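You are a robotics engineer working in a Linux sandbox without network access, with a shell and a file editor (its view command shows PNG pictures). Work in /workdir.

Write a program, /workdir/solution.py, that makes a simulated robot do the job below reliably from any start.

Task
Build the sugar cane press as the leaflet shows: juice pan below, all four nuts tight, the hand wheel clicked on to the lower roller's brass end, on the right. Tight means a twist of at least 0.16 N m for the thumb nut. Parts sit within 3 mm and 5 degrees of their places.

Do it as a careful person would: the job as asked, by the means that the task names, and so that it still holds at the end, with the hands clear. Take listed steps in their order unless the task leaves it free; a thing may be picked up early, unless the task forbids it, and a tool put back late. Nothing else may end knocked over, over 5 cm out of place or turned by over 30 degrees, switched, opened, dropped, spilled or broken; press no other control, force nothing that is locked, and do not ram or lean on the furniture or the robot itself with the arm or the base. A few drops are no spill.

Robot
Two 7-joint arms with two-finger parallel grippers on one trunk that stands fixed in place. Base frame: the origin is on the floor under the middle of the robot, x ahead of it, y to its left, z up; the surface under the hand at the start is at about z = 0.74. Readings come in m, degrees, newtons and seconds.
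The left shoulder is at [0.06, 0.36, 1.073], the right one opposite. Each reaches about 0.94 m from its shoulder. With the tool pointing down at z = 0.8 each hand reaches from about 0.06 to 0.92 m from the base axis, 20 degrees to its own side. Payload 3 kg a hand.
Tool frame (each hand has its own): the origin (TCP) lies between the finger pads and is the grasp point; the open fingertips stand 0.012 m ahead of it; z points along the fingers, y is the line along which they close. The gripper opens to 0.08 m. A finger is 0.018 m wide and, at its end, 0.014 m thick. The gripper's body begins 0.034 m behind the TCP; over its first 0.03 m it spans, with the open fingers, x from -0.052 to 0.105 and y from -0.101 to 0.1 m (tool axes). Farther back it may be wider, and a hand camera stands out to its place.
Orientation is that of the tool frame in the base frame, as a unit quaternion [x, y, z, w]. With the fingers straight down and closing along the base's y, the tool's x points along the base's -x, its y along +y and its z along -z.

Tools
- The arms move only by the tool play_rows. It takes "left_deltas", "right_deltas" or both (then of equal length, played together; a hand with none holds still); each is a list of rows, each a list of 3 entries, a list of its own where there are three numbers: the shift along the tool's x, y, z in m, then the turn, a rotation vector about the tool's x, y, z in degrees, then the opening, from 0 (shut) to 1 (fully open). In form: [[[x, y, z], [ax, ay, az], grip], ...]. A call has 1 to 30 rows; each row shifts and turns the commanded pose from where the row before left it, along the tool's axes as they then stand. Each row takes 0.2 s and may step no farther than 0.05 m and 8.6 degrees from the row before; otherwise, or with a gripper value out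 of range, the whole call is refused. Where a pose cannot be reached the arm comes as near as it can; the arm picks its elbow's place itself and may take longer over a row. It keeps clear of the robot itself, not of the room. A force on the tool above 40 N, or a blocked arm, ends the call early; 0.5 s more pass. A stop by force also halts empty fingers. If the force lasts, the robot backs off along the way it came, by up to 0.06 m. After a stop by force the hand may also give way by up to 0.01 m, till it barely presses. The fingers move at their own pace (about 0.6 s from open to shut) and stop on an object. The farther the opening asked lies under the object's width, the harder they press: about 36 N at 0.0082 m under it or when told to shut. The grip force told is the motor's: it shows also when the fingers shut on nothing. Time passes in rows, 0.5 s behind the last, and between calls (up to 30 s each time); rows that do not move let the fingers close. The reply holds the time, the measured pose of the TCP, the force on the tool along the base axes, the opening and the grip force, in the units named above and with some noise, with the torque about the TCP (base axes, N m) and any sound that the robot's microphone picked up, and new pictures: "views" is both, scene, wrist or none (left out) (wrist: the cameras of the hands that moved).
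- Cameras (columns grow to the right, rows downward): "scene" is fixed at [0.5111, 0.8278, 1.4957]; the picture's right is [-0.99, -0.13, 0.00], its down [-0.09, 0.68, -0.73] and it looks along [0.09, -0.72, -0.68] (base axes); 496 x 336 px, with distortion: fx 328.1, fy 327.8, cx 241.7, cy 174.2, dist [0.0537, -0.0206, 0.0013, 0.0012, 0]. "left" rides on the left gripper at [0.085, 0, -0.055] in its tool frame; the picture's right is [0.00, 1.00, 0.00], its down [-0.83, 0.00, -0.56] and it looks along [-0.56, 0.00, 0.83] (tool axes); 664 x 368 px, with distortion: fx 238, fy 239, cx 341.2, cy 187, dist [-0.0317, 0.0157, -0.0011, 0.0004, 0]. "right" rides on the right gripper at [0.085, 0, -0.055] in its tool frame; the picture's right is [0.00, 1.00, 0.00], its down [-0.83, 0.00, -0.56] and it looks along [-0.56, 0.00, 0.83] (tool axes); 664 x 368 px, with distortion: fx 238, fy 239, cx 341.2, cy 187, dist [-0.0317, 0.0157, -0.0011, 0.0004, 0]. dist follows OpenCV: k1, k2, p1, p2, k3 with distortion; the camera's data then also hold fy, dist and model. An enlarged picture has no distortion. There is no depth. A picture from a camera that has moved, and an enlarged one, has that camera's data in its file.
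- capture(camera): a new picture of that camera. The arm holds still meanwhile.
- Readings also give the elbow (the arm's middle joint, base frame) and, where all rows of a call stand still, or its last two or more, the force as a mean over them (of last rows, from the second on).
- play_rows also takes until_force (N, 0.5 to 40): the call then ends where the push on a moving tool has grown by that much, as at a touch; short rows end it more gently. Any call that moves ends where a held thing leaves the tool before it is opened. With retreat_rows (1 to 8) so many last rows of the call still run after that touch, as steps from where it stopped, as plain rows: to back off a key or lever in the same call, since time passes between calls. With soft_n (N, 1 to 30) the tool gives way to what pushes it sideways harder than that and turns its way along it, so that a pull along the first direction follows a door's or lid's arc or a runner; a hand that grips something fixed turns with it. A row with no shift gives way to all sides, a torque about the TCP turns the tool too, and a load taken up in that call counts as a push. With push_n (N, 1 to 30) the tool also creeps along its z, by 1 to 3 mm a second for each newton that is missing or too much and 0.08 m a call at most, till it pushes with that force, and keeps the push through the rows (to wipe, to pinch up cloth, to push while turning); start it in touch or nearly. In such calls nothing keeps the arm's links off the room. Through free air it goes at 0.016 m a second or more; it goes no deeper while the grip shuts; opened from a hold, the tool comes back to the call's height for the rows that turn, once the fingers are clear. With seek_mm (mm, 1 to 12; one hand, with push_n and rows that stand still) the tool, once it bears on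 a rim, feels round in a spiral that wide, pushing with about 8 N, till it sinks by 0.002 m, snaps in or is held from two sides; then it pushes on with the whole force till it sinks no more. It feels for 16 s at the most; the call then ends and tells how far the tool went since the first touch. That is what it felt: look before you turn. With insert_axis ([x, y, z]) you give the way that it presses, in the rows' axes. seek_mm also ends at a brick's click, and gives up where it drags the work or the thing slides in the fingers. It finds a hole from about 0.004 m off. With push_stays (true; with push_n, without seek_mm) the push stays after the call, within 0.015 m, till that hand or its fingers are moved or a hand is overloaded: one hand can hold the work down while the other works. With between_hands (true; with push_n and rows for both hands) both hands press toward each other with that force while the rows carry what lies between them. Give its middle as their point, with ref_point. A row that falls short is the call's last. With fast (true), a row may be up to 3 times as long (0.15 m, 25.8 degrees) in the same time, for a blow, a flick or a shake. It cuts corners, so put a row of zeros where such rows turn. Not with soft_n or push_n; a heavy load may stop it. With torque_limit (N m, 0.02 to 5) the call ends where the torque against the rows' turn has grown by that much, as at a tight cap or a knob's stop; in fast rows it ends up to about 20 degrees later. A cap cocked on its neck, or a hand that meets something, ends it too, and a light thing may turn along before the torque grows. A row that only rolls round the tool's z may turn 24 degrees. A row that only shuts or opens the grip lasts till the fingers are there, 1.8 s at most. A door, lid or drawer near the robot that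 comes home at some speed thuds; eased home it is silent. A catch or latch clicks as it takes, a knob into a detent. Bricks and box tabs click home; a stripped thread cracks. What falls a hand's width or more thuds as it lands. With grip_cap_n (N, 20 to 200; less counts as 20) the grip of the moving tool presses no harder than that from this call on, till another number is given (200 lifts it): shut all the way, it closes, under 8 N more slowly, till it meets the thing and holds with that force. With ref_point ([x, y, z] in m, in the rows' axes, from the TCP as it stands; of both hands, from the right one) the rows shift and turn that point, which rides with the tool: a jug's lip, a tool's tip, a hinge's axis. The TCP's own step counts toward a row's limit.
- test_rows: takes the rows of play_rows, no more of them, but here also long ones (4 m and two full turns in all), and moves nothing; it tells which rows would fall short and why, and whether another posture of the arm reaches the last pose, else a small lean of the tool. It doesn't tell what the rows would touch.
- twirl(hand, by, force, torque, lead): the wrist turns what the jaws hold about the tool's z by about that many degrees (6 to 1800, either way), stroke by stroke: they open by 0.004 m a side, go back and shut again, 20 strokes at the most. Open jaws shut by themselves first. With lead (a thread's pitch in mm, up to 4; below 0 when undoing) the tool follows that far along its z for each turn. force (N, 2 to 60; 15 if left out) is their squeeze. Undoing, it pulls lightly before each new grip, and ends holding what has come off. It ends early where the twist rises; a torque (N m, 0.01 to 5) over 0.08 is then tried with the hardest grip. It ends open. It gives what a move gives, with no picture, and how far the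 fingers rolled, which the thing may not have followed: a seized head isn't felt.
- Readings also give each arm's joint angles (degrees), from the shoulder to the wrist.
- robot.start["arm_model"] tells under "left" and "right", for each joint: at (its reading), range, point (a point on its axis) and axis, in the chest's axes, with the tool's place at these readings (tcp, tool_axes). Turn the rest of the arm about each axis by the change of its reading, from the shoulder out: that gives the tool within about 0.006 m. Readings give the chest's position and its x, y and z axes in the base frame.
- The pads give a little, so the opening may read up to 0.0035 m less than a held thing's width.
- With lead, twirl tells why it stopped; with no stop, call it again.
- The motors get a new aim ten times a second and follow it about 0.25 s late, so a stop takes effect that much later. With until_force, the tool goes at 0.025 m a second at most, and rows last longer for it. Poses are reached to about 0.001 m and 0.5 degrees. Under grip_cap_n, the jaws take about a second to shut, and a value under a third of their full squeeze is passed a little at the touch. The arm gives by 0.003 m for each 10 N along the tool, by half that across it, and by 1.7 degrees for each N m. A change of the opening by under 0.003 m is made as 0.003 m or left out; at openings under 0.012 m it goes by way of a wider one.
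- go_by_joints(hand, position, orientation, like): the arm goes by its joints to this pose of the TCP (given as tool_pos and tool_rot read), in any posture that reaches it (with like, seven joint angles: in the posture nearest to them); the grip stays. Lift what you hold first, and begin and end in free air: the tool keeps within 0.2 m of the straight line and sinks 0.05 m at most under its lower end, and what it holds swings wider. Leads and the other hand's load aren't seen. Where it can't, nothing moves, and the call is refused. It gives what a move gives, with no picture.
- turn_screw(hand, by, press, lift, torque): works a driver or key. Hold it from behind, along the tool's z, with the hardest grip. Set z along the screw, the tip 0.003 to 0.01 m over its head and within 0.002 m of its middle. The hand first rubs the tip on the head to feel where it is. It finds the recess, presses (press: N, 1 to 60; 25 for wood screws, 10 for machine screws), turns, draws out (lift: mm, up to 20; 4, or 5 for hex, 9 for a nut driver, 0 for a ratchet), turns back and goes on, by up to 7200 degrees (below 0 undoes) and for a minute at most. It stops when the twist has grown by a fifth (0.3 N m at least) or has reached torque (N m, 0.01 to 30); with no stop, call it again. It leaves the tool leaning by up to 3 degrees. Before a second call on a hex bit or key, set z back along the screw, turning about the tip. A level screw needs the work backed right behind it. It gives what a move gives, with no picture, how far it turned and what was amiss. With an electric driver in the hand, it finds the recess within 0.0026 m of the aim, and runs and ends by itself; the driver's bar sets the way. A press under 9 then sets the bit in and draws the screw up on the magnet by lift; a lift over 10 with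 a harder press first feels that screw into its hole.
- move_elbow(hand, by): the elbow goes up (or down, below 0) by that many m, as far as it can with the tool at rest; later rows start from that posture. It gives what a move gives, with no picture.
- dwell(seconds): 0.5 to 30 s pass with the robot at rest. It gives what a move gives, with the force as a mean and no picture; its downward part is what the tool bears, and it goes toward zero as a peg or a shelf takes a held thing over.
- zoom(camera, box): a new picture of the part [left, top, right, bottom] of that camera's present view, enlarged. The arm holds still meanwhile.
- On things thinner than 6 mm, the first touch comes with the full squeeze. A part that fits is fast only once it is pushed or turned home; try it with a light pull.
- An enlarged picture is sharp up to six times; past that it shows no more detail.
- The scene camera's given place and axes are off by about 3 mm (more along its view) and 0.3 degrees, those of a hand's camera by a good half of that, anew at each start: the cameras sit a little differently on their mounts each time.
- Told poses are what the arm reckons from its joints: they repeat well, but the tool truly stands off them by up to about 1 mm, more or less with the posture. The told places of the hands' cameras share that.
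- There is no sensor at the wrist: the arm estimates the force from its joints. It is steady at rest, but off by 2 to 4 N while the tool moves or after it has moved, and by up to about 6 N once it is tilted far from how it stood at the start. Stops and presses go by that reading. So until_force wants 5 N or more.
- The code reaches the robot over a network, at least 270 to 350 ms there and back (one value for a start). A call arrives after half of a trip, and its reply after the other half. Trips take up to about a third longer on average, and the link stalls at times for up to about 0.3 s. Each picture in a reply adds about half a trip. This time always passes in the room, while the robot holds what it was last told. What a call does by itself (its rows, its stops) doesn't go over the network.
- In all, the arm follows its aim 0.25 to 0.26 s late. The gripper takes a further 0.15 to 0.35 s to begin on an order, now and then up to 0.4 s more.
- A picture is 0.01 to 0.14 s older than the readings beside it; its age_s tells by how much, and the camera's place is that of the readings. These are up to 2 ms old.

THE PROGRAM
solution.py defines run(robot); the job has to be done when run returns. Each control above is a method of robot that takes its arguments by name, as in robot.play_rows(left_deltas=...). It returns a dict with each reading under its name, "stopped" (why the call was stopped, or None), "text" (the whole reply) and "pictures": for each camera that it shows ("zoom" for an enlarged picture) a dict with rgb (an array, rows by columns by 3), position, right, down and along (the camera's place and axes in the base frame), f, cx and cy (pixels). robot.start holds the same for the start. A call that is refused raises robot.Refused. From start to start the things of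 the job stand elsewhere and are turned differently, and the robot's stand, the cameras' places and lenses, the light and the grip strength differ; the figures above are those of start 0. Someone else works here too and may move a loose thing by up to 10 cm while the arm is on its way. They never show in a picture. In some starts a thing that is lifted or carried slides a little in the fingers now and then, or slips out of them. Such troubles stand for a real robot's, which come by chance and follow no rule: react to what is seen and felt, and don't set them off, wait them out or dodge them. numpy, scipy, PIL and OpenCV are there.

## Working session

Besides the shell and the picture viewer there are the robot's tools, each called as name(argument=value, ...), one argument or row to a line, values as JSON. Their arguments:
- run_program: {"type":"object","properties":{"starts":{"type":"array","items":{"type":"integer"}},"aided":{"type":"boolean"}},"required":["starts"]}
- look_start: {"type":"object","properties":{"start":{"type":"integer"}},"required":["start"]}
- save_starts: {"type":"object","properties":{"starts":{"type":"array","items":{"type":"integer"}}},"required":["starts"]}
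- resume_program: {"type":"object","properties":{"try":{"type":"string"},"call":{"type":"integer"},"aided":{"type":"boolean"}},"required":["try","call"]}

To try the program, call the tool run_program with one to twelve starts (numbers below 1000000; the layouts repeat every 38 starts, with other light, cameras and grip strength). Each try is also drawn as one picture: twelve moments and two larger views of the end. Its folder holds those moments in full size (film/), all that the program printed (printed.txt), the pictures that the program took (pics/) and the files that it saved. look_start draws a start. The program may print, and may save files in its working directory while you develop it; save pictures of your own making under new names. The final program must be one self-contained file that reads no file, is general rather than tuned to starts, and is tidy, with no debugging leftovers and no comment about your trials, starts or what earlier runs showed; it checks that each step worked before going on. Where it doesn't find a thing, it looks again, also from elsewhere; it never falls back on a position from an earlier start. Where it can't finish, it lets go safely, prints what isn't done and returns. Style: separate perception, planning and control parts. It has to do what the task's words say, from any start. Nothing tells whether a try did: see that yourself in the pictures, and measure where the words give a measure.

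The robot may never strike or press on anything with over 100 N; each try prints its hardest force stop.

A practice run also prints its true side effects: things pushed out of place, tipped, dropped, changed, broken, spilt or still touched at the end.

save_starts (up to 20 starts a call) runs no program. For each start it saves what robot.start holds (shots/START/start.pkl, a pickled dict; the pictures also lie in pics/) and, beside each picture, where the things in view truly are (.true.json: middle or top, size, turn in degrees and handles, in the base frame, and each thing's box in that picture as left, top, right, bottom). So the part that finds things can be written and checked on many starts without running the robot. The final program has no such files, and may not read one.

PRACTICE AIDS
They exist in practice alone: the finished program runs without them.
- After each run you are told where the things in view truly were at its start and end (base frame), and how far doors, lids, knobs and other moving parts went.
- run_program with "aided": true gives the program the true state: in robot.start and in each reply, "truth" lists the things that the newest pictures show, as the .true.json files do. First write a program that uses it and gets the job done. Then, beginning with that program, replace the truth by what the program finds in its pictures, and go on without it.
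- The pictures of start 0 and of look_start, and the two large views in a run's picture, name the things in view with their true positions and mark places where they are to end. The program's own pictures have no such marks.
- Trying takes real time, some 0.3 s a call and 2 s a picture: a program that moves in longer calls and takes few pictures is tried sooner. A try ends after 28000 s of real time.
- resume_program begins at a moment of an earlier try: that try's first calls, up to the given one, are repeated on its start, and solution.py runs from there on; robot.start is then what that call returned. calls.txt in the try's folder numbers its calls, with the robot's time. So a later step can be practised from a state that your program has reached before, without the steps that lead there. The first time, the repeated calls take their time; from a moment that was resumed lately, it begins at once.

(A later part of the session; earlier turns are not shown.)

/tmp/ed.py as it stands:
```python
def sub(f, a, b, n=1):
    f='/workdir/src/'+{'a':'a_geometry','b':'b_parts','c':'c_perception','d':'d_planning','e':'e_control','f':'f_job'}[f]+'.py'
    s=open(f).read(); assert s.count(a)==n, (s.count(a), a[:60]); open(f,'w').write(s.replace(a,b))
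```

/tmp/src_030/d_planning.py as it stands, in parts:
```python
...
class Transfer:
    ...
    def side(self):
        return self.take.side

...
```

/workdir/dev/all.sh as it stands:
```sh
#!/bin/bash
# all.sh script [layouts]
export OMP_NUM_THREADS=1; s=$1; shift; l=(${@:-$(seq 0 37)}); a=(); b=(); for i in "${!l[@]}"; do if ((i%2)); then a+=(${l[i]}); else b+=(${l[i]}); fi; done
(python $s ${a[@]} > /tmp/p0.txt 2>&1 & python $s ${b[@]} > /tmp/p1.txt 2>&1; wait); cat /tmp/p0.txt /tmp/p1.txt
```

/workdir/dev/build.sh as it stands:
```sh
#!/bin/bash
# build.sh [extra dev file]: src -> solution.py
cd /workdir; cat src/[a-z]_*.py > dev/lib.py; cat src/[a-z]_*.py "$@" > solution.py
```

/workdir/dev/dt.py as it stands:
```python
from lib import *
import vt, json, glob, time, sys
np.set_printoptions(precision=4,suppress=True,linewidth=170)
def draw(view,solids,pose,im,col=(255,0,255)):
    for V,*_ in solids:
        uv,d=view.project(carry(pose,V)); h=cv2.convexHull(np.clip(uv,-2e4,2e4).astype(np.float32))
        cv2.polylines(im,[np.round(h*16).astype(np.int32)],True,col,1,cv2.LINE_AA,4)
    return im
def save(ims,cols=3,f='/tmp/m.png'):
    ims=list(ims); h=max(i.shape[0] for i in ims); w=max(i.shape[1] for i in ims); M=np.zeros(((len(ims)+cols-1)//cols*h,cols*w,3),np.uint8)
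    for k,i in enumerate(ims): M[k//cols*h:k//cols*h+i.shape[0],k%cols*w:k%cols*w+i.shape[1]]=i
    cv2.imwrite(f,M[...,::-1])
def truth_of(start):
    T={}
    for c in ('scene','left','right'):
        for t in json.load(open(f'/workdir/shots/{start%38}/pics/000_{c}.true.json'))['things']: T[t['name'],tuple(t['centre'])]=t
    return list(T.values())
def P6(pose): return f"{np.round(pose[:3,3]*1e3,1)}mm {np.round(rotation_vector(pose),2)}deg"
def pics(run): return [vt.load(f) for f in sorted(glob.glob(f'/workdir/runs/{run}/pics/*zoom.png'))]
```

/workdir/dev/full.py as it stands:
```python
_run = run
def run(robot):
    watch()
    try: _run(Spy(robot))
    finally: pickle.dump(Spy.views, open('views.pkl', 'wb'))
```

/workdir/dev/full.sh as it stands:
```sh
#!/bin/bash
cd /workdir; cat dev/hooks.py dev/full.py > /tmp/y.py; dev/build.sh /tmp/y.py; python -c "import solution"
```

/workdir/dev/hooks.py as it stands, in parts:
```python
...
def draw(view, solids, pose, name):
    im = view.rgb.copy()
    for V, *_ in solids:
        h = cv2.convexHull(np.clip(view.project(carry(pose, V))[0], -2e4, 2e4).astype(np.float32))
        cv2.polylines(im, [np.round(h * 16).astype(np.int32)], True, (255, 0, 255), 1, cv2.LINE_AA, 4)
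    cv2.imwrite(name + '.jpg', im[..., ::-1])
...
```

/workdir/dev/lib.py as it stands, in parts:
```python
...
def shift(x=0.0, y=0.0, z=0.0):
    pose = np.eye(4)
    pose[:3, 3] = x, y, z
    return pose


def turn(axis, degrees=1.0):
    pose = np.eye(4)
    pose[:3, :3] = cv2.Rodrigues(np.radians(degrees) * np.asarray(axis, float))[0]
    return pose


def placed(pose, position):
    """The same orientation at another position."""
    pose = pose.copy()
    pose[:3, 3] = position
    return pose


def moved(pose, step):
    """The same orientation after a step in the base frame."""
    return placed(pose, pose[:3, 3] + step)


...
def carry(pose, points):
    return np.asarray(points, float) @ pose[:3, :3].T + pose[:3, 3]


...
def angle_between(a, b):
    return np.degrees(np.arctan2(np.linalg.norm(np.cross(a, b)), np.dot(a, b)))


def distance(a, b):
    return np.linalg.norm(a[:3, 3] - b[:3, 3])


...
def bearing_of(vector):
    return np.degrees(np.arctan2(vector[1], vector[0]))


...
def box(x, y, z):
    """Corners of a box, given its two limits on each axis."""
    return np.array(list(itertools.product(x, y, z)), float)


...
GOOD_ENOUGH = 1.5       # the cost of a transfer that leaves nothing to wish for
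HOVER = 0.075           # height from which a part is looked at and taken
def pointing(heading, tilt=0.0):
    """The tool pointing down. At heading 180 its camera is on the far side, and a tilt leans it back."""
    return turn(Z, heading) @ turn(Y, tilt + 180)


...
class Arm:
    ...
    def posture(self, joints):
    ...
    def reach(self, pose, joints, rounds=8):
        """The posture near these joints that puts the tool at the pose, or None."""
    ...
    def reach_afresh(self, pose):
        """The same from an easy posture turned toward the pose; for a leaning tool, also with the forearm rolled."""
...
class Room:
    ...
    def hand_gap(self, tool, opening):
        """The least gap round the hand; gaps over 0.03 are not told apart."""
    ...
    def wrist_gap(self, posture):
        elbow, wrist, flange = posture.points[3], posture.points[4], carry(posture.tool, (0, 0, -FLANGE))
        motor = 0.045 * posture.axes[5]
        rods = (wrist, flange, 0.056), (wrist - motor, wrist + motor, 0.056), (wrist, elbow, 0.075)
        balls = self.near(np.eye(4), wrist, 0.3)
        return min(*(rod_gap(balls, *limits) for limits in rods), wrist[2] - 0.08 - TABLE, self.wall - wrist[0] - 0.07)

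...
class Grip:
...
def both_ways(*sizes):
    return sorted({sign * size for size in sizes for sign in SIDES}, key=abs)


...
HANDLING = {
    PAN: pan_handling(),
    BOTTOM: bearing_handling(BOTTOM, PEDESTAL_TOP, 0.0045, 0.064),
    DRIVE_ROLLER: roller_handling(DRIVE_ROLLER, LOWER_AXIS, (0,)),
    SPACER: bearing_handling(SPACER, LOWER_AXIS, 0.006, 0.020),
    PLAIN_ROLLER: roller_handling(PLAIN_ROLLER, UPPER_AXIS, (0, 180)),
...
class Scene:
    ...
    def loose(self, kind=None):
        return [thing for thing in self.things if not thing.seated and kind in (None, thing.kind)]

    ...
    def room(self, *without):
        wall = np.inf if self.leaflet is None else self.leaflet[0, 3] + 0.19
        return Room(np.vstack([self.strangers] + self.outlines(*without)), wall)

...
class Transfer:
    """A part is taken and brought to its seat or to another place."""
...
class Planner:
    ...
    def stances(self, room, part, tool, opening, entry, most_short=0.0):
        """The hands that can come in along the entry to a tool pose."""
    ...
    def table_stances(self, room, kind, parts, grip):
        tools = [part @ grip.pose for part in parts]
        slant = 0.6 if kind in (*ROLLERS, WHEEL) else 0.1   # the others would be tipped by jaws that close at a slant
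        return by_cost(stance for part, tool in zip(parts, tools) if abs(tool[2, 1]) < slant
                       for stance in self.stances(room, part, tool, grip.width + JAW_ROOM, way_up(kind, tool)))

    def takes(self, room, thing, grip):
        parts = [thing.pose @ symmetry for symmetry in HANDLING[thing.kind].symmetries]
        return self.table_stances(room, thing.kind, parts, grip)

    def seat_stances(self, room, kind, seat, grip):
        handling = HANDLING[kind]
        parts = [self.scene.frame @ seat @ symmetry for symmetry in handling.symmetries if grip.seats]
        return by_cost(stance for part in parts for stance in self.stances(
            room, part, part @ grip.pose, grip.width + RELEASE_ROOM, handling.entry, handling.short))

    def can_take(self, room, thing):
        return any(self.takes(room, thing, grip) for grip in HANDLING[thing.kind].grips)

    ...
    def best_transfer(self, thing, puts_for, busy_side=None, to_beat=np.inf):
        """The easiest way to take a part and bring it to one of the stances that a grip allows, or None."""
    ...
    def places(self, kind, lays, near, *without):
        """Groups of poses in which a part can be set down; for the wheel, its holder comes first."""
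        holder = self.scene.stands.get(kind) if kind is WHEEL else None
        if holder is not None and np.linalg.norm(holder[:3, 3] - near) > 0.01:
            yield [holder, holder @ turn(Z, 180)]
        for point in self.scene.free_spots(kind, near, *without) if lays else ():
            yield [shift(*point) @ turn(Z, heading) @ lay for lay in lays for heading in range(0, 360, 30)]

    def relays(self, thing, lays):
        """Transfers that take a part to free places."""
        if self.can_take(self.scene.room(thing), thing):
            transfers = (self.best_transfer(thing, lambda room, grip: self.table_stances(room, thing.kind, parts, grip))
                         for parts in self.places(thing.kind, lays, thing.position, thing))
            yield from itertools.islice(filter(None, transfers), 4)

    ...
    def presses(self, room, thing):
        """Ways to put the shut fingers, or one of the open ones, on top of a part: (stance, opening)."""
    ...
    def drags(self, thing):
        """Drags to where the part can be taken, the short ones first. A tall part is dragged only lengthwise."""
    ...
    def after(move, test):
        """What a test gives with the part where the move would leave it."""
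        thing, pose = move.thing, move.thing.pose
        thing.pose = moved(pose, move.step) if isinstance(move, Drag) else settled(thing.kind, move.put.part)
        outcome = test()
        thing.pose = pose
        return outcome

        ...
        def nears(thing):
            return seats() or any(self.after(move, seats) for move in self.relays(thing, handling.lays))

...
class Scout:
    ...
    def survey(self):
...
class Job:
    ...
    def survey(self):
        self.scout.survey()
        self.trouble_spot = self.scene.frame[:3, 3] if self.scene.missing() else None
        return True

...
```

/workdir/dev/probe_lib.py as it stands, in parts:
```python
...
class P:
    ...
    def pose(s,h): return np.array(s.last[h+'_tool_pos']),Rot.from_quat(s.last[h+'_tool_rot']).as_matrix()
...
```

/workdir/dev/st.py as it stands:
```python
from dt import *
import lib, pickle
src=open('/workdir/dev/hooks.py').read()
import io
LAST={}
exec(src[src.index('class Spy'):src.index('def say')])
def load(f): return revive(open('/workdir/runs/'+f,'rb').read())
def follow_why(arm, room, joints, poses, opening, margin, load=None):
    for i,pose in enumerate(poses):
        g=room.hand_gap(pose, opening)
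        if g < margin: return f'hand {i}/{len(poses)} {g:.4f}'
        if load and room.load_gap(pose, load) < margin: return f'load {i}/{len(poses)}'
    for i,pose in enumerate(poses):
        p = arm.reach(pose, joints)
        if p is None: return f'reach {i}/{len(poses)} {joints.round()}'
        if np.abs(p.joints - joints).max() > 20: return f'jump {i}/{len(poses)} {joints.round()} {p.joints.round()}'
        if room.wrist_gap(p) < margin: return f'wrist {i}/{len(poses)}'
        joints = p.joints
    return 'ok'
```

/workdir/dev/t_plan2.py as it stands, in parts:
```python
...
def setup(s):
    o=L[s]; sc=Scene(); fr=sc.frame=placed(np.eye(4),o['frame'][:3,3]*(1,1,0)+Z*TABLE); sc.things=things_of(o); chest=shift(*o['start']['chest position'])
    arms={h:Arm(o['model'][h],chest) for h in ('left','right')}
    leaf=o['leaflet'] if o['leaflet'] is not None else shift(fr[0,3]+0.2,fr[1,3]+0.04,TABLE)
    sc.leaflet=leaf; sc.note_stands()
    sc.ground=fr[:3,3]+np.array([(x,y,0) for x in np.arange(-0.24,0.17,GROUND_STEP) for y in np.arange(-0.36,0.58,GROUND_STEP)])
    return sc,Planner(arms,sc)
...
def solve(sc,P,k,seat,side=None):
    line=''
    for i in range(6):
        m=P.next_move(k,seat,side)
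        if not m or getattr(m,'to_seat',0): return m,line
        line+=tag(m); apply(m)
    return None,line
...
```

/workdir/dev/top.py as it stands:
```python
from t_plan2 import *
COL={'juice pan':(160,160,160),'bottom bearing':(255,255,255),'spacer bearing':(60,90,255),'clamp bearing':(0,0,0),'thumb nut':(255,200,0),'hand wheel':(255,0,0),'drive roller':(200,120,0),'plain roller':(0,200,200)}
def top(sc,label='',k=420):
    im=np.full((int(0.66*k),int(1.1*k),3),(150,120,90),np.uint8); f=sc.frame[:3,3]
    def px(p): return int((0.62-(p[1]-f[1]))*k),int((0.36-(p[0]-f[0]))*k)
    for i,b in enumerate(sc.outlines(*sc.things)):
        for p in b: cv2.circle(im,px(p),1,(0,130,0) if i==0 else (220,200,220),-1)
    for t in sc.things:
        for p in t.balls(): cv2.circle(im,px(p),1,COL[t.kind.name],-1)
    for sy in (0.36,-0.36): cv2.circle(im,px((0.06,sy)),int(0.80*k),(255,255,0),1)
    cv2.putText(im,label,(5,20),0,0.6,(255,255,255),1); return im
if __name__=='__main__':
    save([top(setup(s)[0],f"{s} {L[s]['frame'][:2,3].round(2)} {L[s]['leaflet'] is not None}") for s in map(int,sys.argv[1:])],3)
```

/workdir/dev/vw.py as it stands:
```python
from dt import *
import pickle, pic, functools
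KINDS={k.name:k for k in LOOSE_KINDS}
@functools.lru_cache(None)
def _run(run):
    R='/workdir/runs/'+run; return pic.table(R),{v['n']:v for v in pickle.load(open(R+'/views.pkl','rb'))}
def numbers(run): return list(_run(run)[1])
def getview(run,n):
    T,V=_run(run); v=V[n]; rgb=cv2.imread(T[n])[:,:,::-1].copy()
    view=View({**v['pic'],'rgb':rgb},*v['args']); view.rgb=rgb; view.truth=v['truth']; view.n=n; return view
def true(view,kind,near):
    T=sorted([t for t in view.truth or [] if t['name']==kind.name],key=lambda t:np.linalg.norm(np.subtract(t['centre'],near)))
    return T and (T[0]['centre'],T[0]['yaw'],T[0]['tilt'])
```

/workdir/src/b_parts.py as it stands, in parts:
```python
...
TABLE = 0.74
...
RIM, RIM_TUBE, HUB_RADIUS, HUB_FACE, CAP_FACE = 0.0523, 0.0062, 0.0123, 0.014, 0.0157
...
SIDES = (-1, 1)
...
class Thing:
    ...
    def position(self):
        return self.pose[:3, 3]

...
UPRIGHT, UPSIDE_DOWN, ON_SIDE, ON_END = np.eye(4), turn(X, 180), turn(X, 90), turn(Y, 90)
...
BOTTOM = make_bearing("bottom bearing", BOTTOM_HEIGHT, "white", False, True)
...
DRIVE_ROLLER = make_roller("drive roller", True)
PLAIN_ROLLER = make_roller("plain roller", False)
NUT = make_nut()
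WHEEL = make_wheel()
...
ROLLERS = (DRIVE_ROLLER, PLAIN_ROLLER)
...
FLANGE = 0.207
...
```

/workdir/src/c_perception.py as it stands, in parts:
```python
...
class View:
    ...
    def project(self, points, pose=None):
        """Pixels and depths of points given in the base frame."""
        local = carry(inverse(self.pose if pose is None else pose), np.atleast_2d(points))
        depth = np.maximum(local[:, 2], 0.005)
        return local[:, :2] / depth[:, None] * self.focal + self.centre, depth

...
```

```bash
cd /workdir; python - <<'E'
import sys; sys.path.insert(0,'/tmp')
from ed import sub
sub('d','''        slant = 0.6 if kind in (*ROLLERS, WHEEL) else 0.1   # the others would be tipped by jaws that close at a slant''','''        slant = 0.6 if kind in (*ROLLERS, WHEEL) else 0.3   # how steeply the jaws may close''')
sub('d','''for tilt in (35, 48, 56, -32, -41)]''','''for tilt in (36, 46, -27)]''')
sub('d','''for lean in both_ways(0, 10))),''','''for lean in both_ways(0, 9, 17))),''')
sub('d','''for lean in (90, 100))),''','''for lean in (98, 107))),''')
E
dev/full.sh; cd dev; cat > /tmp/t4.py <<'E'
import sys; sys.path.insert(0,'/workdir/dev')
from t_plan2 import *
def upto(s,kind):
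    sc,P=setup(s)
    for k,H in HANDLING.items():
        for i,seat in enumerate(H.seats):
            t=sc.loose(k)[0]
            if k is kind and i==len(H.seats)-1: return sc,P,t,seat
            t.pose=sc.frame@seat; t.seated=True
if __name__=='__main__':
  sc,P,t,seat=upto(3,NUT)
  for j in (1,2):
    t.pose=shift(0.54,-0.24,TABLE)@turn(Z,40)@NUT.rests[j]; room=sc.room(t)
    print(j,[(round(angle_between(Z,g.pose[:3,2])),len(P.takes(room,t,g))) for g in HANDLING[NUT].grips])
    t1=time.time(); m,l=solve(sc,P,NUT,seat); print(l,bool(m),time.time()-t1)
  for s,xy,j in ((3,(0.68,-0.23),2),(15,(0.67,-0.11),1),(15,(0.73,-0.11),2)):
    sc,P,t,seat=upto(s,WHEEL); t.pose=shift(*xy,TABLE)@turn(Z,40)@WHEEL.rests[j]; room=sc.room(t); h=sc.stands[WHEEL]
    print(s,j,sc.frame[:3,3],h[:3,3])
    for g in HANDLING[WHEEL].grips: print('  ',np.round(g.pose[:3,2],2),np.round(g.pose[2,0],1),[x.side[0] for x in P.takes(room,t,g)],[x.side[0] for x in P.table_stances(room,WHEEL,[h,h@turn(Z,180)],g)],[x.side[0] for x in P.seat_stances(room,WHEEL,seat,g)])
E
OMP_NUM_THREADS=1 timeout 500 python /tmp/t4.py
```

```text
1 [(180, 0), (175, 0), (175, 0), (170, 0), (170, 0), (158, 0), (158, 0), (144, 0), (134, 0), (153, 0), (36, 37), (46, 34), (27, 27)]
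 False 45.619009017944336
2 [(180, 0), (175, 0), (175, 0), (170, 0), (170, 0), (158, 0), (158, 0), (144, 0), (134, 0), (153, 0), (36, 0), (46, 0), (27, 0)]
 False 26.882800102233887
3 2 [0.6559 0.0906 0.74  ] [ 0.753 -0.111  0.805]
   [-0.    0.64 -0.77] 0.6 [] ['r'] ['r', 'l', 'r']
   [-0.   -0.64 -0.77] 0.6 [] ['r'] []
   [-0.    0.79 -0.62] 0.8 [] ['r'] ['r', 'l', 'r']
   [-0.   -0.79 -0.62] 0.8 [] ['r'] []
   [-0.    0.5  -0.87] 0.5 [] ['r'] ['l']
   [-0.   -0.5  -0.87] 0.5 [] ['r'] []
   [-0.    0.9  -0.44] 0.9 [] [] ['r']
   [ 0.    0.64 -0.77] -0.6 [] ['r'] ['r', 'l']
   [-0.   -0.9  -0.44] 0.9 ['r', 'r', 'r', 'r', 'l', 'r'] [] []
   [-0.   -0.64 -0.77] -0.6 ['r', 'r', 'r'] ['r'] []
   [ 0.    0.79 -0.62] -0.8 [] ['r'] ['r', 'l']
   [-0.   -0.79 -0.62] -0.8 ['r', 'r', 'r', 'r', 'r'] ['r'] []
   [ 0.    0.5  -0.87] -0.5 [] ['r'] ['r', 'l']
   [-0.   -0.5  -0.87] -0.5 ['r', 'r', 'l'] ['r'] []
   [ 0.    0.9  -0.44] -0.9 [] [] ['r']
   [-0.   -0.9  -0.44] -0.9 ['r', 'r', 'r', 'r', 'r', 'r', 'l'] [] []
15 1 [0.6088 0.0396 0.74  ] [ 0.696 -0.123  0.805]
   [-0.    0.64 -0.77] 0.6 [] ['r'] ['r', 'l', 'r']
   [-0.   -0.64 -0.77] 0.6 [] ['r'] []
   [-0.    0.79 -0.62] 0.8 [] ['r'] ['r', 'r', 'l']
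   [-0.   -0.79 -0.62] 0.8 [] ['r'] []
   [-0.    0.5  -0.87] 0.5 [] ['r'] ['l']
   [-0.   -0.5  -0.87] 0.5 [] ['r'] []
   [-0.    0.9  -0.44] 0.9 [] ['r'] ['r']
   [ 0.    0.64 -0.77] -0.6 [] ['r'] ['r', 'l']
   [-0.   -0.9  -0.44] 0.9 [] ['r'] []
   [-0.   -0.64 -0.77] -0.6 [] ['r'] []
   [ 0.    0.79 -0.62] -0.8 [] ['r'] ['r', 'l']
   [-0.   -0.79 -0.62] -0.8 [] ['r'] []
   [ 0.    0.5  -0.87] -0.5 [] ['r'] ['r', 'l']
   [-0.   -0.5  -0.87] -0.5 [] ['r'] []
   [ 0.    0.9  -0.44] -0.9 [] [] ['r']
   [-0.   -0.9  -0.44] -0.9 [] [] []
15 2 [0.6088 0.0396 0.74  ] [ 0.696 -0.123  0.805]
   [-0.    0.64 -0.77] 0.6 [] ['r'] ['r', 'l', 'r']
   [-0.   -0.64 -0.77] 0.6 [] ['r'] []
   [-0.    0.79 -0.62] 0.8 [] ['r'] ['r', 'r', 'l']
   [-0.   -0.79 -0.62] 0.8 [] ['r'] []
   [-0.    0.5  -0.87] 0.5 [] ['r'] ['l']
   [-0.   -0.5  -0.87] 0.5 [] ['r'] []
   [-0.    0.9  -0.44] 0.9 [] ['r'] ['r']
   [ 0.    0.64 -0.77] -0.6 [] ['r'] ['r', 'l']
   [-0.   -0.9  -0.44] 0.9 [] ['r'] []
   [-0.   -0.64 -0.77] -0.6 [] ['r'] []
   [ 0.    0.79 -0.62] -0.8 [] ['r'] ['r', 'l']
   [-0.   -0.79 -0.62] -0.8 [] ['r'] []
   [ 0.    0.5  -0.87] -0.5 [] ['r'] ['r', 'l']
   [-0.   -0.5  -0.87] -0.5 [] ['r'] []
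   [ 0.    0.9  -0.44] -0.9 [] [] ['r']
   [-0.   -0.9  -0.44] -0.9 [] [] []
```

```bash
cd /workdir; python - <<'E'
import sys; sys.path.insert(0,'/tmp')
from ed import sub
sub('d','''              for face in (UPRIGHT, UPSIDE_DOWN) for tilt in (36, 46, -27)]''','''              for face, tilts in ((UPRIGHT, (46, -44, 63)), (UPSIDE_DOWN, (46, -27))) for tilt in tilts]''')
E
dev/full.sh; cd dev; cat > /tmp/t5.py <<'E'
import sys; sys.path.insert(0,'/tmp')
from t4 import *
sc,P,t,seat=upto(3,NUT)
for j in (1,2):
    t.pose=shift(0.54,-0.24,TABLE)@turn(Z,40)@NUT.rests[j]; room=sc.room(t)
    print(j,[(round(angle_between(Z,g.pose[:3,2])),len(P.takes(room,t,g))) for g in HANDLING[NUT].grips][7:])
    t1=time.time(); m,l=solve(sc,P,NUT,seat); print(l,bool(m),time.time()-t1)
sc,P,t,seat=upto(3,WHEEL); t.pose=shift(0.68,-0.23,TABLE)@turn(Z,40)@WHEEL.rests[2]
t1=time.time(); print([tag(m) for m in P.relays(t,HANDLING[WHEEL].lays)]); m,l=solve(sc,P,WHEEL,seat); print(l,bool(m),time.time()-t1)
E
OMP_NUM_THREADS=1 timeout 500 python -m cProfile -o /tmp/prof /tmp/t5.py; python -c "
import pstats; pstats.Stats('/tmp/prof').sort_stats('cumtime').print_stats(22)" | tail -26 | cut -c1-130
```

```text
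1 [(134, 0), (136, 0), (117, 0), (46, 34), (27, 27)]
[thu>l107][thu>l17] True 43.242363929748535
2 [(134, 0), (136, 2), (117, 2), (46, 0), (27, 0)]
[thu>r17] True 0.872408390045166
['[han>r0]']
 False 6.655663013458252

   ncalls  tottime  percall  cumtime  percall filename:lineno(function)
    526/1    0.007    0.000   51.667   51.667 {built-in method builtins.exec}
        1    0.000    0.000   51.667   51.667 /tmp/t5.py:1(<module>)
        3    0.000    0.000   48.277   16.092 /workdir/dev/t_plan2.py:13(solve)
    84/83    0.000    0.000   48.277    0.582 {built-in method builtins.next}
        6    0.000    0.000   48.275    8.046 /workdir/dev/lib.py:1481(next_move)
       15    0.000    0.000   48.275    3.218 /workdir/dev/lib.py:1491(moves)
    59673    0.270    0.000   47.820    0.001 /workdir/dev/lib.py:1329(stances)
521157/35742    0.216    0.000   45.491    0.001 {built-in method builtins.sorted}
     4399    0.003    0.000   45.480    0.010 /workdir/dev/lib.py:1316(by_cost)
     2496    0.049    0.000   44.774    0.018 /workdir/dev/lib.py:1343(table_stances)
    10390    0.093    0.000   44.714    0.004 /workdir/dev/lib.py:1346(<genexpr>)
     2137    0.039    0.000   43.688    0.020 /workdir/dev/lib.py:1349(takes)
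      147    0.016    0.000   41.906    0.285 /workdir/dev/lib.py:1371(best_transfer)
       24    0.001    0.000   39.568    1.649 /workdir/dev/lib.py:1402(relays)
        2    0.001    0.001   37.258   18.629 /workdir/dev/lib.py:1496(<genexpr>)
      144    0.013    0.000   37.250    0.259 /workdir/dev/lib.py:1405(<genexpr>)
    14/13    0.000    0.000   33.238    2.557 /workdir/dev/lib.py:1456(after)
  123/108    0.001    0.000   33.074    0.306 {built-in method builtins.any}
       10    0.000    0.000   32.569    3.257 /workdir/dev/lib.py:1488(nears)
        8    0.000    0.000   31.392    3.924 /workdir/dev/lib.py:1496(<lambda>)
       11    0.000    0.000   29.863    2.715 /workdir/dev/lib.py:1489(<genexpr>)
    23529    3.234    0.000   29.405    0.001 /workdir/dev/lib.py:899(reach)
```

```bash
cd /workdir; python - <<'E'
import sys; sys.path.insert(0,'/tmp')
from ed import sub
sub('d','''    """The wheel is heavy and swings on its rim, so the fingers hold its hub, their leading corners between the spokes."""
''','''    """The wheel is heavy, so the fingers hold its hub, their leading corners between the spokes.

    It can also hang from the top of its rim, to be turned round in its holder.
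    """
''')
sub('d','''             for face in (UPRIGHT, turn(Z, 180)) for side in SIDES for tilt in (30, 40, 52, 64)]
''','''             for face in (UPRIGHT, turn(Z, 180)) for side in SIDES for tilt in (30, 40, 52, 64)]
    grips += [Grip(shift(z=RIM + 0.002) @ pointing(heading, tilt), 2 * RIM_TUBE, 1 + abs(tilt) / 30, False)
              for heading in (0, 180) for tilt in both_ways(0, 20)]
''')
sub('d','''    def can_take(self, room, thing):
        return any(self.takes(room, thing, grip) for grip in HANDLING[thing.kind].grips)
''','''    def holds(self, room, thing):
        """The grips with which a part can be taken, the handy ones first, each with its stances."""
        options = ((grip, self.takes(room, thing, grip)) for grip in HANDLING[thing.kind].grips)
        return ((grip, takes) for grip, takes in options if takes)
''')
sub('d','''    def takes(self, room, thing, grip):
        parts = [thing.pose @ symmetry for symmetry in HANDLING[thing.kind].symmetries]
        return''','''    def takes(self, room, thing, grip):
        parts = [thing.pose @ symmetry for symmetry in HANDLING[thing.kind].symmetries]
        return''')
sub('d','''    def best_transfer(self, thing, puts_for, busy_side=None, to_beat=np.inf):
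        """The easiest way to take a part and bring it to one of the stances that a grip allows, or None."""
        room, best = self.scene.room(thing), None
        for grip in HANDLING[thing.kind].grips:
            if 2 * grip.awkwardness + GOOD_ENOUGH > to_beat:
                break
            takes = self.takes(room, thing, grip)
            options = [Transfer(thing, grip, take, put, grip.awkwardness + take.cost + put.cost + 0.3 * (take.side != busy_side)
                                + abs(take.posture.joints[6] - put.posture.joints[6]) / 300)
                       for put in (puts_for(room, grip) if takes else ()) for take in takes if take.side == put.side]
''','''    def best_transfer(self, room, thing, holds, puts_for, busy_side=None, to_beat=np.inf):
        """The easiest way to take a part and bring it to one of the stances that its grip allows, or None."""
        best = None
        for grip, takes in holds:
            if 2 * grip.awkwardness + GOOD_ENOUGH > to_beat:
                break
            options = [Transfer(thing, grip, take, put, grip.awkwardness + take.cost + put.cost + 0.3 * (take.side != busy_side)
                                + abs(take.posture.joints[6] - put.posture.joints[6]) / 300)
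                       for put in puts_for(grip) for take in takes if take.side == put.side]
''')
sub('d','''            best = self.best_transfer(thing, lambda room, grip: self.seat_stances(room, thing.kind, seat, grip),
                                      busy_side, best.cost if best else np.inf) or best
''','''            room = self.scene.room(thing)
            puts_for = functools.partial(self.seat_stances, room, thing.kind, seat)
            best = self.best_transfer(room, thing, self.holds(room, thing), puts_for, busy_side, best.cost if best else np.inf) or best
''')
sub('d','''        holder = self.scene.stands.get(kind) if kind is WHEEL else None
        if holder is not None and np.linalg.norm(holder[:3, 3] - near) > 0.01:
            yield [holder, holder @ turn(Z, 180)]
''','''        if kind is WHEEL and kind in self.scene.stands:
            yield from ([self.scene.stands[kind] @ turn(Z, end)] for end in (0, 180))
''')
sub('d','''        if self.can_take(self.scene.room(thing), thing):
            transfers = (self.best_transfer(thing, lambda room, grip: self.table_stances(room, thing.kind, parts, grip))
                         for parts in self.places(thing.kind, lays, thing.position, thing))
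            yield from itertools.islice(filter(None, transfers), 4)
''','''        room = self.scene.room(thing)
        holds = list(self.holds(room, thing))
        transfers = (self.best_transfer(room, thing, holds, functools.partial(self.table_stances, room, thing.kind, parts))
                     for parts in self.places(thing.kind, lays, thing.position, thing)
                     if distance(parts[0], thing.pose) > 0.01 or parts[0][:3, 1] @ thing.pose[:3, 1] < 0.9)
        return itertools.islice(filter(None, transfers), 4 if holds else 0)
''')
sub('d','''self.can_take(room, Thing(kind, spare))''','''any(self.holds(room, Thing(kind, spare)))''')
sub('d','''            for thing in things:
                yield from (move for move in itertools.islice(self.drags(thing), 8) if self.after(move, lambda: nears(thing)))
                yield from (move for move in self.relays(thing, handling.halfway) if self.after(move, lambda: nears(thing)))
''','''            for thing in things:
                detours = [self.relays(thing, handling.halfway), itertools.islice(self.drags(thing), 8)]
                upright = thing.pose[2, 2] > 0.9
                yield from (move for move in itertools.chain(*detours[::-1] if upright else detours)
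                            if self.after(move, lambda: nears(thing)))
''')
E
dev/full.sh; cd dev; OMP_NUM_THREADS=1 timeout 200 python /tmp/t5.py; timeout 350 ./all.sh t_plan2.py 2 10
```

```text
1 [(134, 0), (136, 0), (117, 0), (46, 34), (27, 27)]
[thu>l107][thu>l17] True 2.1959004402160645
2 [(134, 0), (136, 2), (117, 2), (46, 0), (27, 0)]
[thu>r17] True 0.858227014541626
['[han>r0]']
[han>r0][han>r0] True 2.2369518280029297
10 [han>r0][han>r0][han>r0][han>r0][han>r0][han>r0]JUI:---- .bol6 ...PLA:---- ..thl6 ...HAN:----  72
 2 .............HAN:----  7
```

```bash
cd /workdir/dev; export OMP_NUM_THREADS=1; python top.py 2 10 34; cat > /tmp/t6.py <<'E'
import sys; sys.path.insert(0,'/tmp')
from t4 import *
for s in (2,10):
    sc,P,t,seat=upto(s,WHEEL); room=sc.room(t); h=sc.stands[WHEEL]
    print(s,sc.frame[:3,3],h[:3,3],bearing_of(h[:3,1]))
    for g in HANDLING[WHEEL].grips: print('  ',np.round(g.pose[:3,2],2),np.round(g.pose[2,0],1),[x.side[0] for x in P.takes(room,t,g)],[x.side[0] for x in P.table_stances(room,WHEEL,[h@turn(Z,180)],g)],[x.side[0] for x in P.seat_stances(room,WHEEL,seat,g)])
E
python /tmp/t6.py
```

```text
2 [0.7069 0.0382 0.74  ] [ 0.773 -0.2    0.805] 125.00000000000001
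   [-0.    0.64 -0.77] 0.6 [] [] ['r', 'r']
   [-0.   -0.64 -0.77] 0.6 [] [] []
   [-0.    0.79 -0.62] 0.8 [] [] ['r', 'r']
   [-0.   -0.79 -0.62] 0.8 [] [] []
   [-0.    0.5  -0.87] 0.5 [] ['r'] ['l']
   [-0.   -0.5  -0.87] 0.5 ['r'] [] []
   [-0.    0.9  -0.44] 0.9 [] [] ['r']
   [ 0.    0.64 -0.77] -0.6 [] [] ['r']
   [-0.   -0.9  -0.44] 0.9 [] [] []
   [-0.   -0.64 -0.77] -0.6 [] [] []
   [ 0.    0.79 -0.62] -0.8 [] [] ['r']
   [-0.   -0.79 -0.62] -0.8 [] [] []
   [ 0.    0.5  -0.87] -0.5 [] [] ['r', 'l']
   [-0.   -0.5  -0.87] -0.5 [] [] []
   [ 0.  0. -1.] -0.0 ['r', 'r'] [] []
   [-0.  0. -1.] -0.0 ['r'] ['r'] []
   [ 0.    0.9  -0.44] -0.9 [] [] []
   [-0.   -0.9  -0.44] -0.9 [] [] []
   [ 0.34  0.   -0.94] -0.3 ['r'] [] []
   [-0.34  0.   -0.94] 0.3 ['r'] [] []
   [-0.34  0.   -0.94] -0.3 ['r'] ['r'] []
   [ 0.34 -0.   -0.94] 0.3 ['r'] [] []
10 [0.808  0.1404 0.74  ] [ 0.796 -0.068  0.805] 123.00000000000003
   [-0.    0.64 -0.77] 0.6 [] [] ['r', 'r']
   [-0.   -0.64 -0.77] 0.6 [] [] []
   [-0.    0.79 -0.62] 0.8 [] [] ['r']
   [-0.   -0.79 -0.62] 0.8 [] [] []
   [-0.    0.5  -0.87] 0.5 [] [] ['l', 'r']
   [-0.   -0.5  -0.87] 0.5 [] [] []
   [-0.    0.9  -0.44] 0.9 [] [] ['r']
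   [ 0.    0.64 -0.77] -0.6 [] [] ['r', 'r']
   [-0.   -0.9  -0.44] 0.9 [] [] []
   [-0.   -0.64 -0.77] -0.6 [] [] []
   [ 0.    0.79 -0.62] -0.8 [] [] ['r']
   [-0.   -0.79 -0.62] -0.8 [] [] []
   [ 0.    0.5  -0.87] -0.5 [] [] ['l']
   [-0.   -0.5  -0.87] -0.5 [] [] []
   [ 0.  0. -1.] -0.0 ['r', 'r', 'l'] ['r'] []
   [-0.  0. -1.] -0.0 ['r', 'r', 'l'] ['r'] []
   [ 0.    0.9  -0.44] -0.9 [] [] []
   [-0.   -0.9  -0.44] -0.9 [] [] []
   [ 0.34  0.   -0.94] -0.3 ['r'] [] []
   [-0.34  0.   -0.94] 0.3 ['r', 'l'] ['r'] []
   [-0.34  0.   -0.94] -0.3 ['r', 'l'] ['r'] []
   [ 0.34 -0.   -0.94] 0.3 ['r'] [] []
```

View /tmp/m.png

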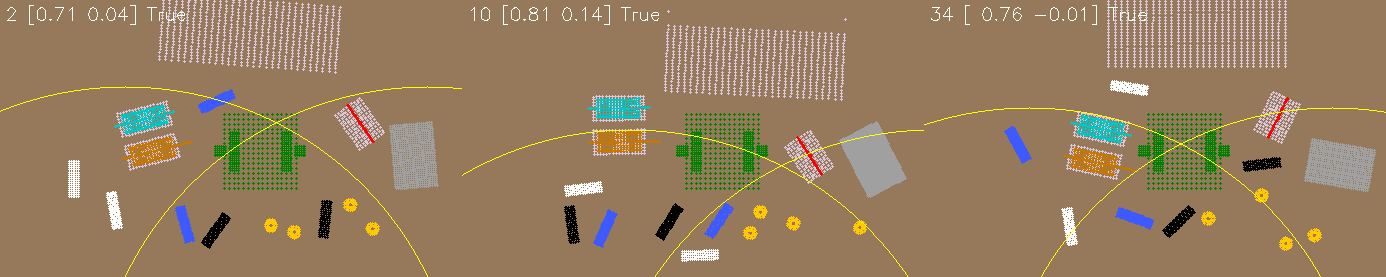

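```bash
cd /workdir/dev; export OMP_NUM_THREADS=1; cat > /tmp/t7.py <<'E'
import sys; sys.path.insert(0,'/workdir/dev')
from st import *
import glob
for r in ('033_start41','033_start45'):
    job=load(r+'/'+sorted(glob.glob('/workdir/runs/'+r+'/state_*survey.pkl'))[0].split('/')[-1]); sc=job.scene
    g=sc.ground-sc.frame[:3,3]; print(r,sc.frame[:3,3],g.min(0),g.max(0),len(sc.strangers), [round(g[np.abs(g[:,1]-y)<0.01,0].min(),3) for y in (-0.4,-0.2,0,0.2,0.4)])
ims=[cv2.resize(cv2.imread(f'/workdir/shots/{s}/pics/000_scene.png')[...,::-1],None,fx=1.3,fy=1.3) for s in (10,34)]
save(ims,2)
E
python /tmp/t7.py
```

```text
033_start41 [0.6563 0.0891 0.74  ] [-0.355 -0.8    0.   ] [0.245 0.79  0.   ] 135 [np.float64(-0.25), np.float64(-0.25), np.float64(-0.25), np.float64(-0.25), np.float64(-0.25)]
033_start45 [0.6568 0.1394 0.74  ] [-0.355 -0.8    0.   ] [0.29 0.79 0.  ] 0 [np.float64(-0.25), np.float64(-0.25), np.float64(-0.25), np.float64(-0.25), np.float64(-0.25)]
```

View /tmp/m.png

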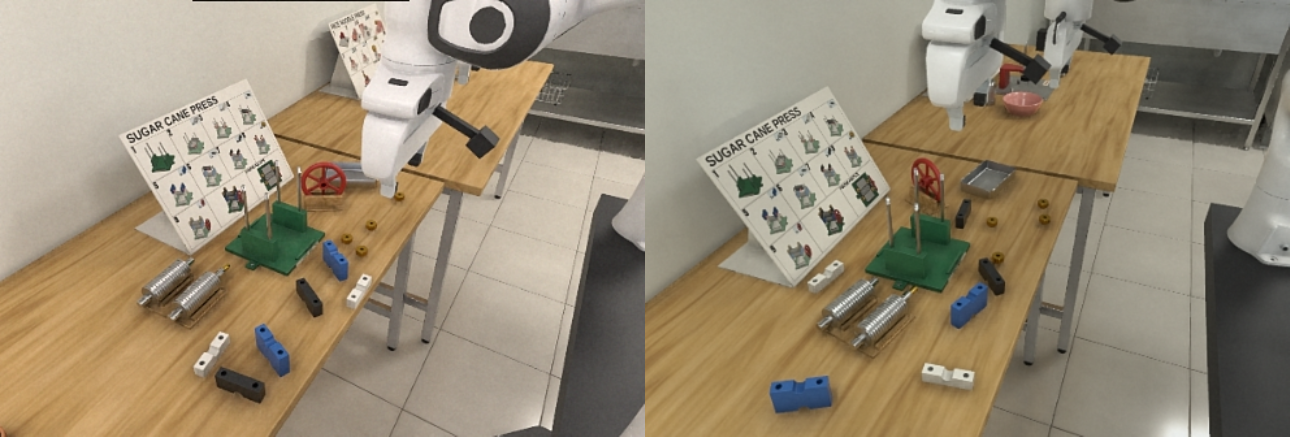

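```bash
cd /workdir/dev; export OMP_NUM_THREADS=1; cat > /tmp/t8.py <<'E'
import sys; sys.path.insert(0,'/tmp')
from t4 import *
def why(P,room,side,tool,opening):
    arm=P.arms[side]; p=arm.reach_afresh(tool); d=np.linalg.norm(carry(tool,(0,0,-FLANGE))-arm.shoulder)
    o=p and arm.reach(moved(tool,Z*HOVER),p.joints,15)
    return f'gap {room.hand_gap(tool,opening)*1e3:.0f} d {d:.3f} J4 {p and round(p.joints[3])} out {bool(o)} wg {p and round(room.wrist_gap(p),3)}'
sc,P,t,seat=upto(10,PLAIN_ROLLER); room=sc.room(t); print(t.position,bearing_of(t.pose[:3,0]),P.arms['left'].shoulder,sc.leaflet[:3,3])
for g in HANDLING[PLAIN_ROLLER].grips[:2]:
  for roll in (12,18,26,35):
    print(roll,why(P,room,'left',t.pose@turn(Y,-roll*np.sign(t.pose[0,0]))@g.pose,0.056))
print([(g.awkwardness,[x.side for x in P.takes(room,t,g)],[x.side for x in P.seat_stances(room,PLAIN_ROLLER,seat,g)][:3]) for g in HANDLING[PLAIN_ROLLER].grips if P.takes(room,t,g)])
sc,P=setup(34); t=max(sc.loose(BOTTOM),key=lambda t:t.position[0]); room=sc.room(t); print(t.position,bearing_of(t.pose[:3,0]),sc.leaflet[:3,3],P.arms['left'].shoulder)
top=TABLE+0.022
for heading in (180,165,150):
  for tilt in (15,30,45,55):
    tool=pointing(heading,tilt); tip=tool[:3,:3]@(-0.009,0,0.012); tool=placed(tool,carry(t.pose,(0.019*np.sign(t.pose[1,0]),0,0))*(1,1,0)+Z*top-tip)
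    print(heading,tilt,why(P,room,'left',tool,0))
print(len(P.presses(room,t)))
E
python /tmp/t8.py
```

```text
[0.91  0.387 0.77 ] 1.0 [0.0601 0.36   1.0729] [0.9414 0.067  0.74  ]
12 gap 1 d 0.813 J4 None out False wg None
18 gap 0 d 0.793 J4 None out False wg None
26 gap 0 d 0.767 J4 56 out True wg 0.079
35 gap -6 d 0.742 J4 64 out True wg 0.071
12 gap 1 d 0.813 J4 None out False wg None
18 gap 0 d 0.793 J4 None out False wg None
26 gap 0 d 0.767 J4 56 out True wg 0.074
35 gap -6 d 0.742 J4 58 out True wg 0.033
[]
[0.906 0.123 0.751] -99.00000000000001 [ 0.9565 -0.0383  0.74  ] [0.0602 0.36   1.073 ]
180 15 gap 14 d 0.836 J4 None out False wg None
180 30 gap 17 d 0.787 J4 None out False wg None
180 45 gap -4 d 0.749 J4 46 out True wg 0.022
180 55 gap -4 d 0.731 J4 46 out True wg 0.013
165 15 gap 16 d 0.834 J4 None out False wg None
165 30 gap 10 d 0.783 J4 None out False wg None
165 45 gap 4 d 0.743 J4 46 out True wg 0.006
165 55 gap 0 d 0.724 J4 55 out True wg -0.033
150 15 gap 23 d 0.836 J4 None out False wg None
150 30 gap 15 d 0.788 J4 None out False wg None
150 45 gap 0 d 0.750 J4 None out False wg None
150 55 gap -1 d 0.732 J4 46 out True wg 0.016
5
```

```bash
cd /workdir/dev; export OMP_NUM_THREADS=1; grep "take.*plain" ../runs/033_start4[15]/log.txt | cut -c1-120; cat > /tmp/t9.py <<'E'
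import sys; sys.path.insert(0,'/workdir/dev')
from vw import *
import st
R='033_start45'
job=st.load(R+'/'+sorted(glob.glob('/workdir/runs/'+R+'/state_*survey.pkl'))[0].split('/')[-1]); sc=job.scene
ims=[]
N=numbers(R); n0=[int(l.split()[1]) for l in open('/workdir/runs/'+R+'/log.txt') if 'take' in l and 'plain' in l][0]
for n in [n for n in N if n>n0][:1]+[n for n in N if n>n0+14][:1]:
    v=getview(R,n); im=v.rgb.copy()
    for k in ROLLERS:
        p=sc.stands[k]
        for z in (-0.017,): draw(v,[(box((-0.028,0.028),(-0.06,0.06),(z,z)),)],p,im)
    px=v.project(sc.stands[DRIVE_ROLLER][:3,3])[0][0]; print(n,px,v.pose[:3,3])
    ims.append(im)
save(ims,2)
print([t for t in v.truth if 'rest' in t['name']],[t for t in truth_of(45) if 'rest' in t['name']])
E
python /tmp/t9.py
```

```text
../runs/033_start41/log.txt:# 188 take left plain roller [0.759  0.3552 0.77  ] to SEAT [0.6563 0.0891 0.882 ] 0.7 0.6 c
../runs/033_start45/log.txt:# 189 take left plain roller [0.7015 0.3997 0.77  ] to SEAT [0.6568 0.1394 0.882 ] 0.7 0.6 c
192 [223.6303 185.5346] [0.7266 0.4832 0.9   ]
204 [ 215.8386 -924.9295] [0.6545 0.2268 1.0191]
[] [{'name': 'roller rest', 'centre': [0.662, 0.414, 0.748], 'size': [0.12, 0.136, 0.016], 'yaw': -108.0, 'tilt': 0, 'foot_top_z': [0.74, 0.756], 'box': [564, 126, 657, 179]}]
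```

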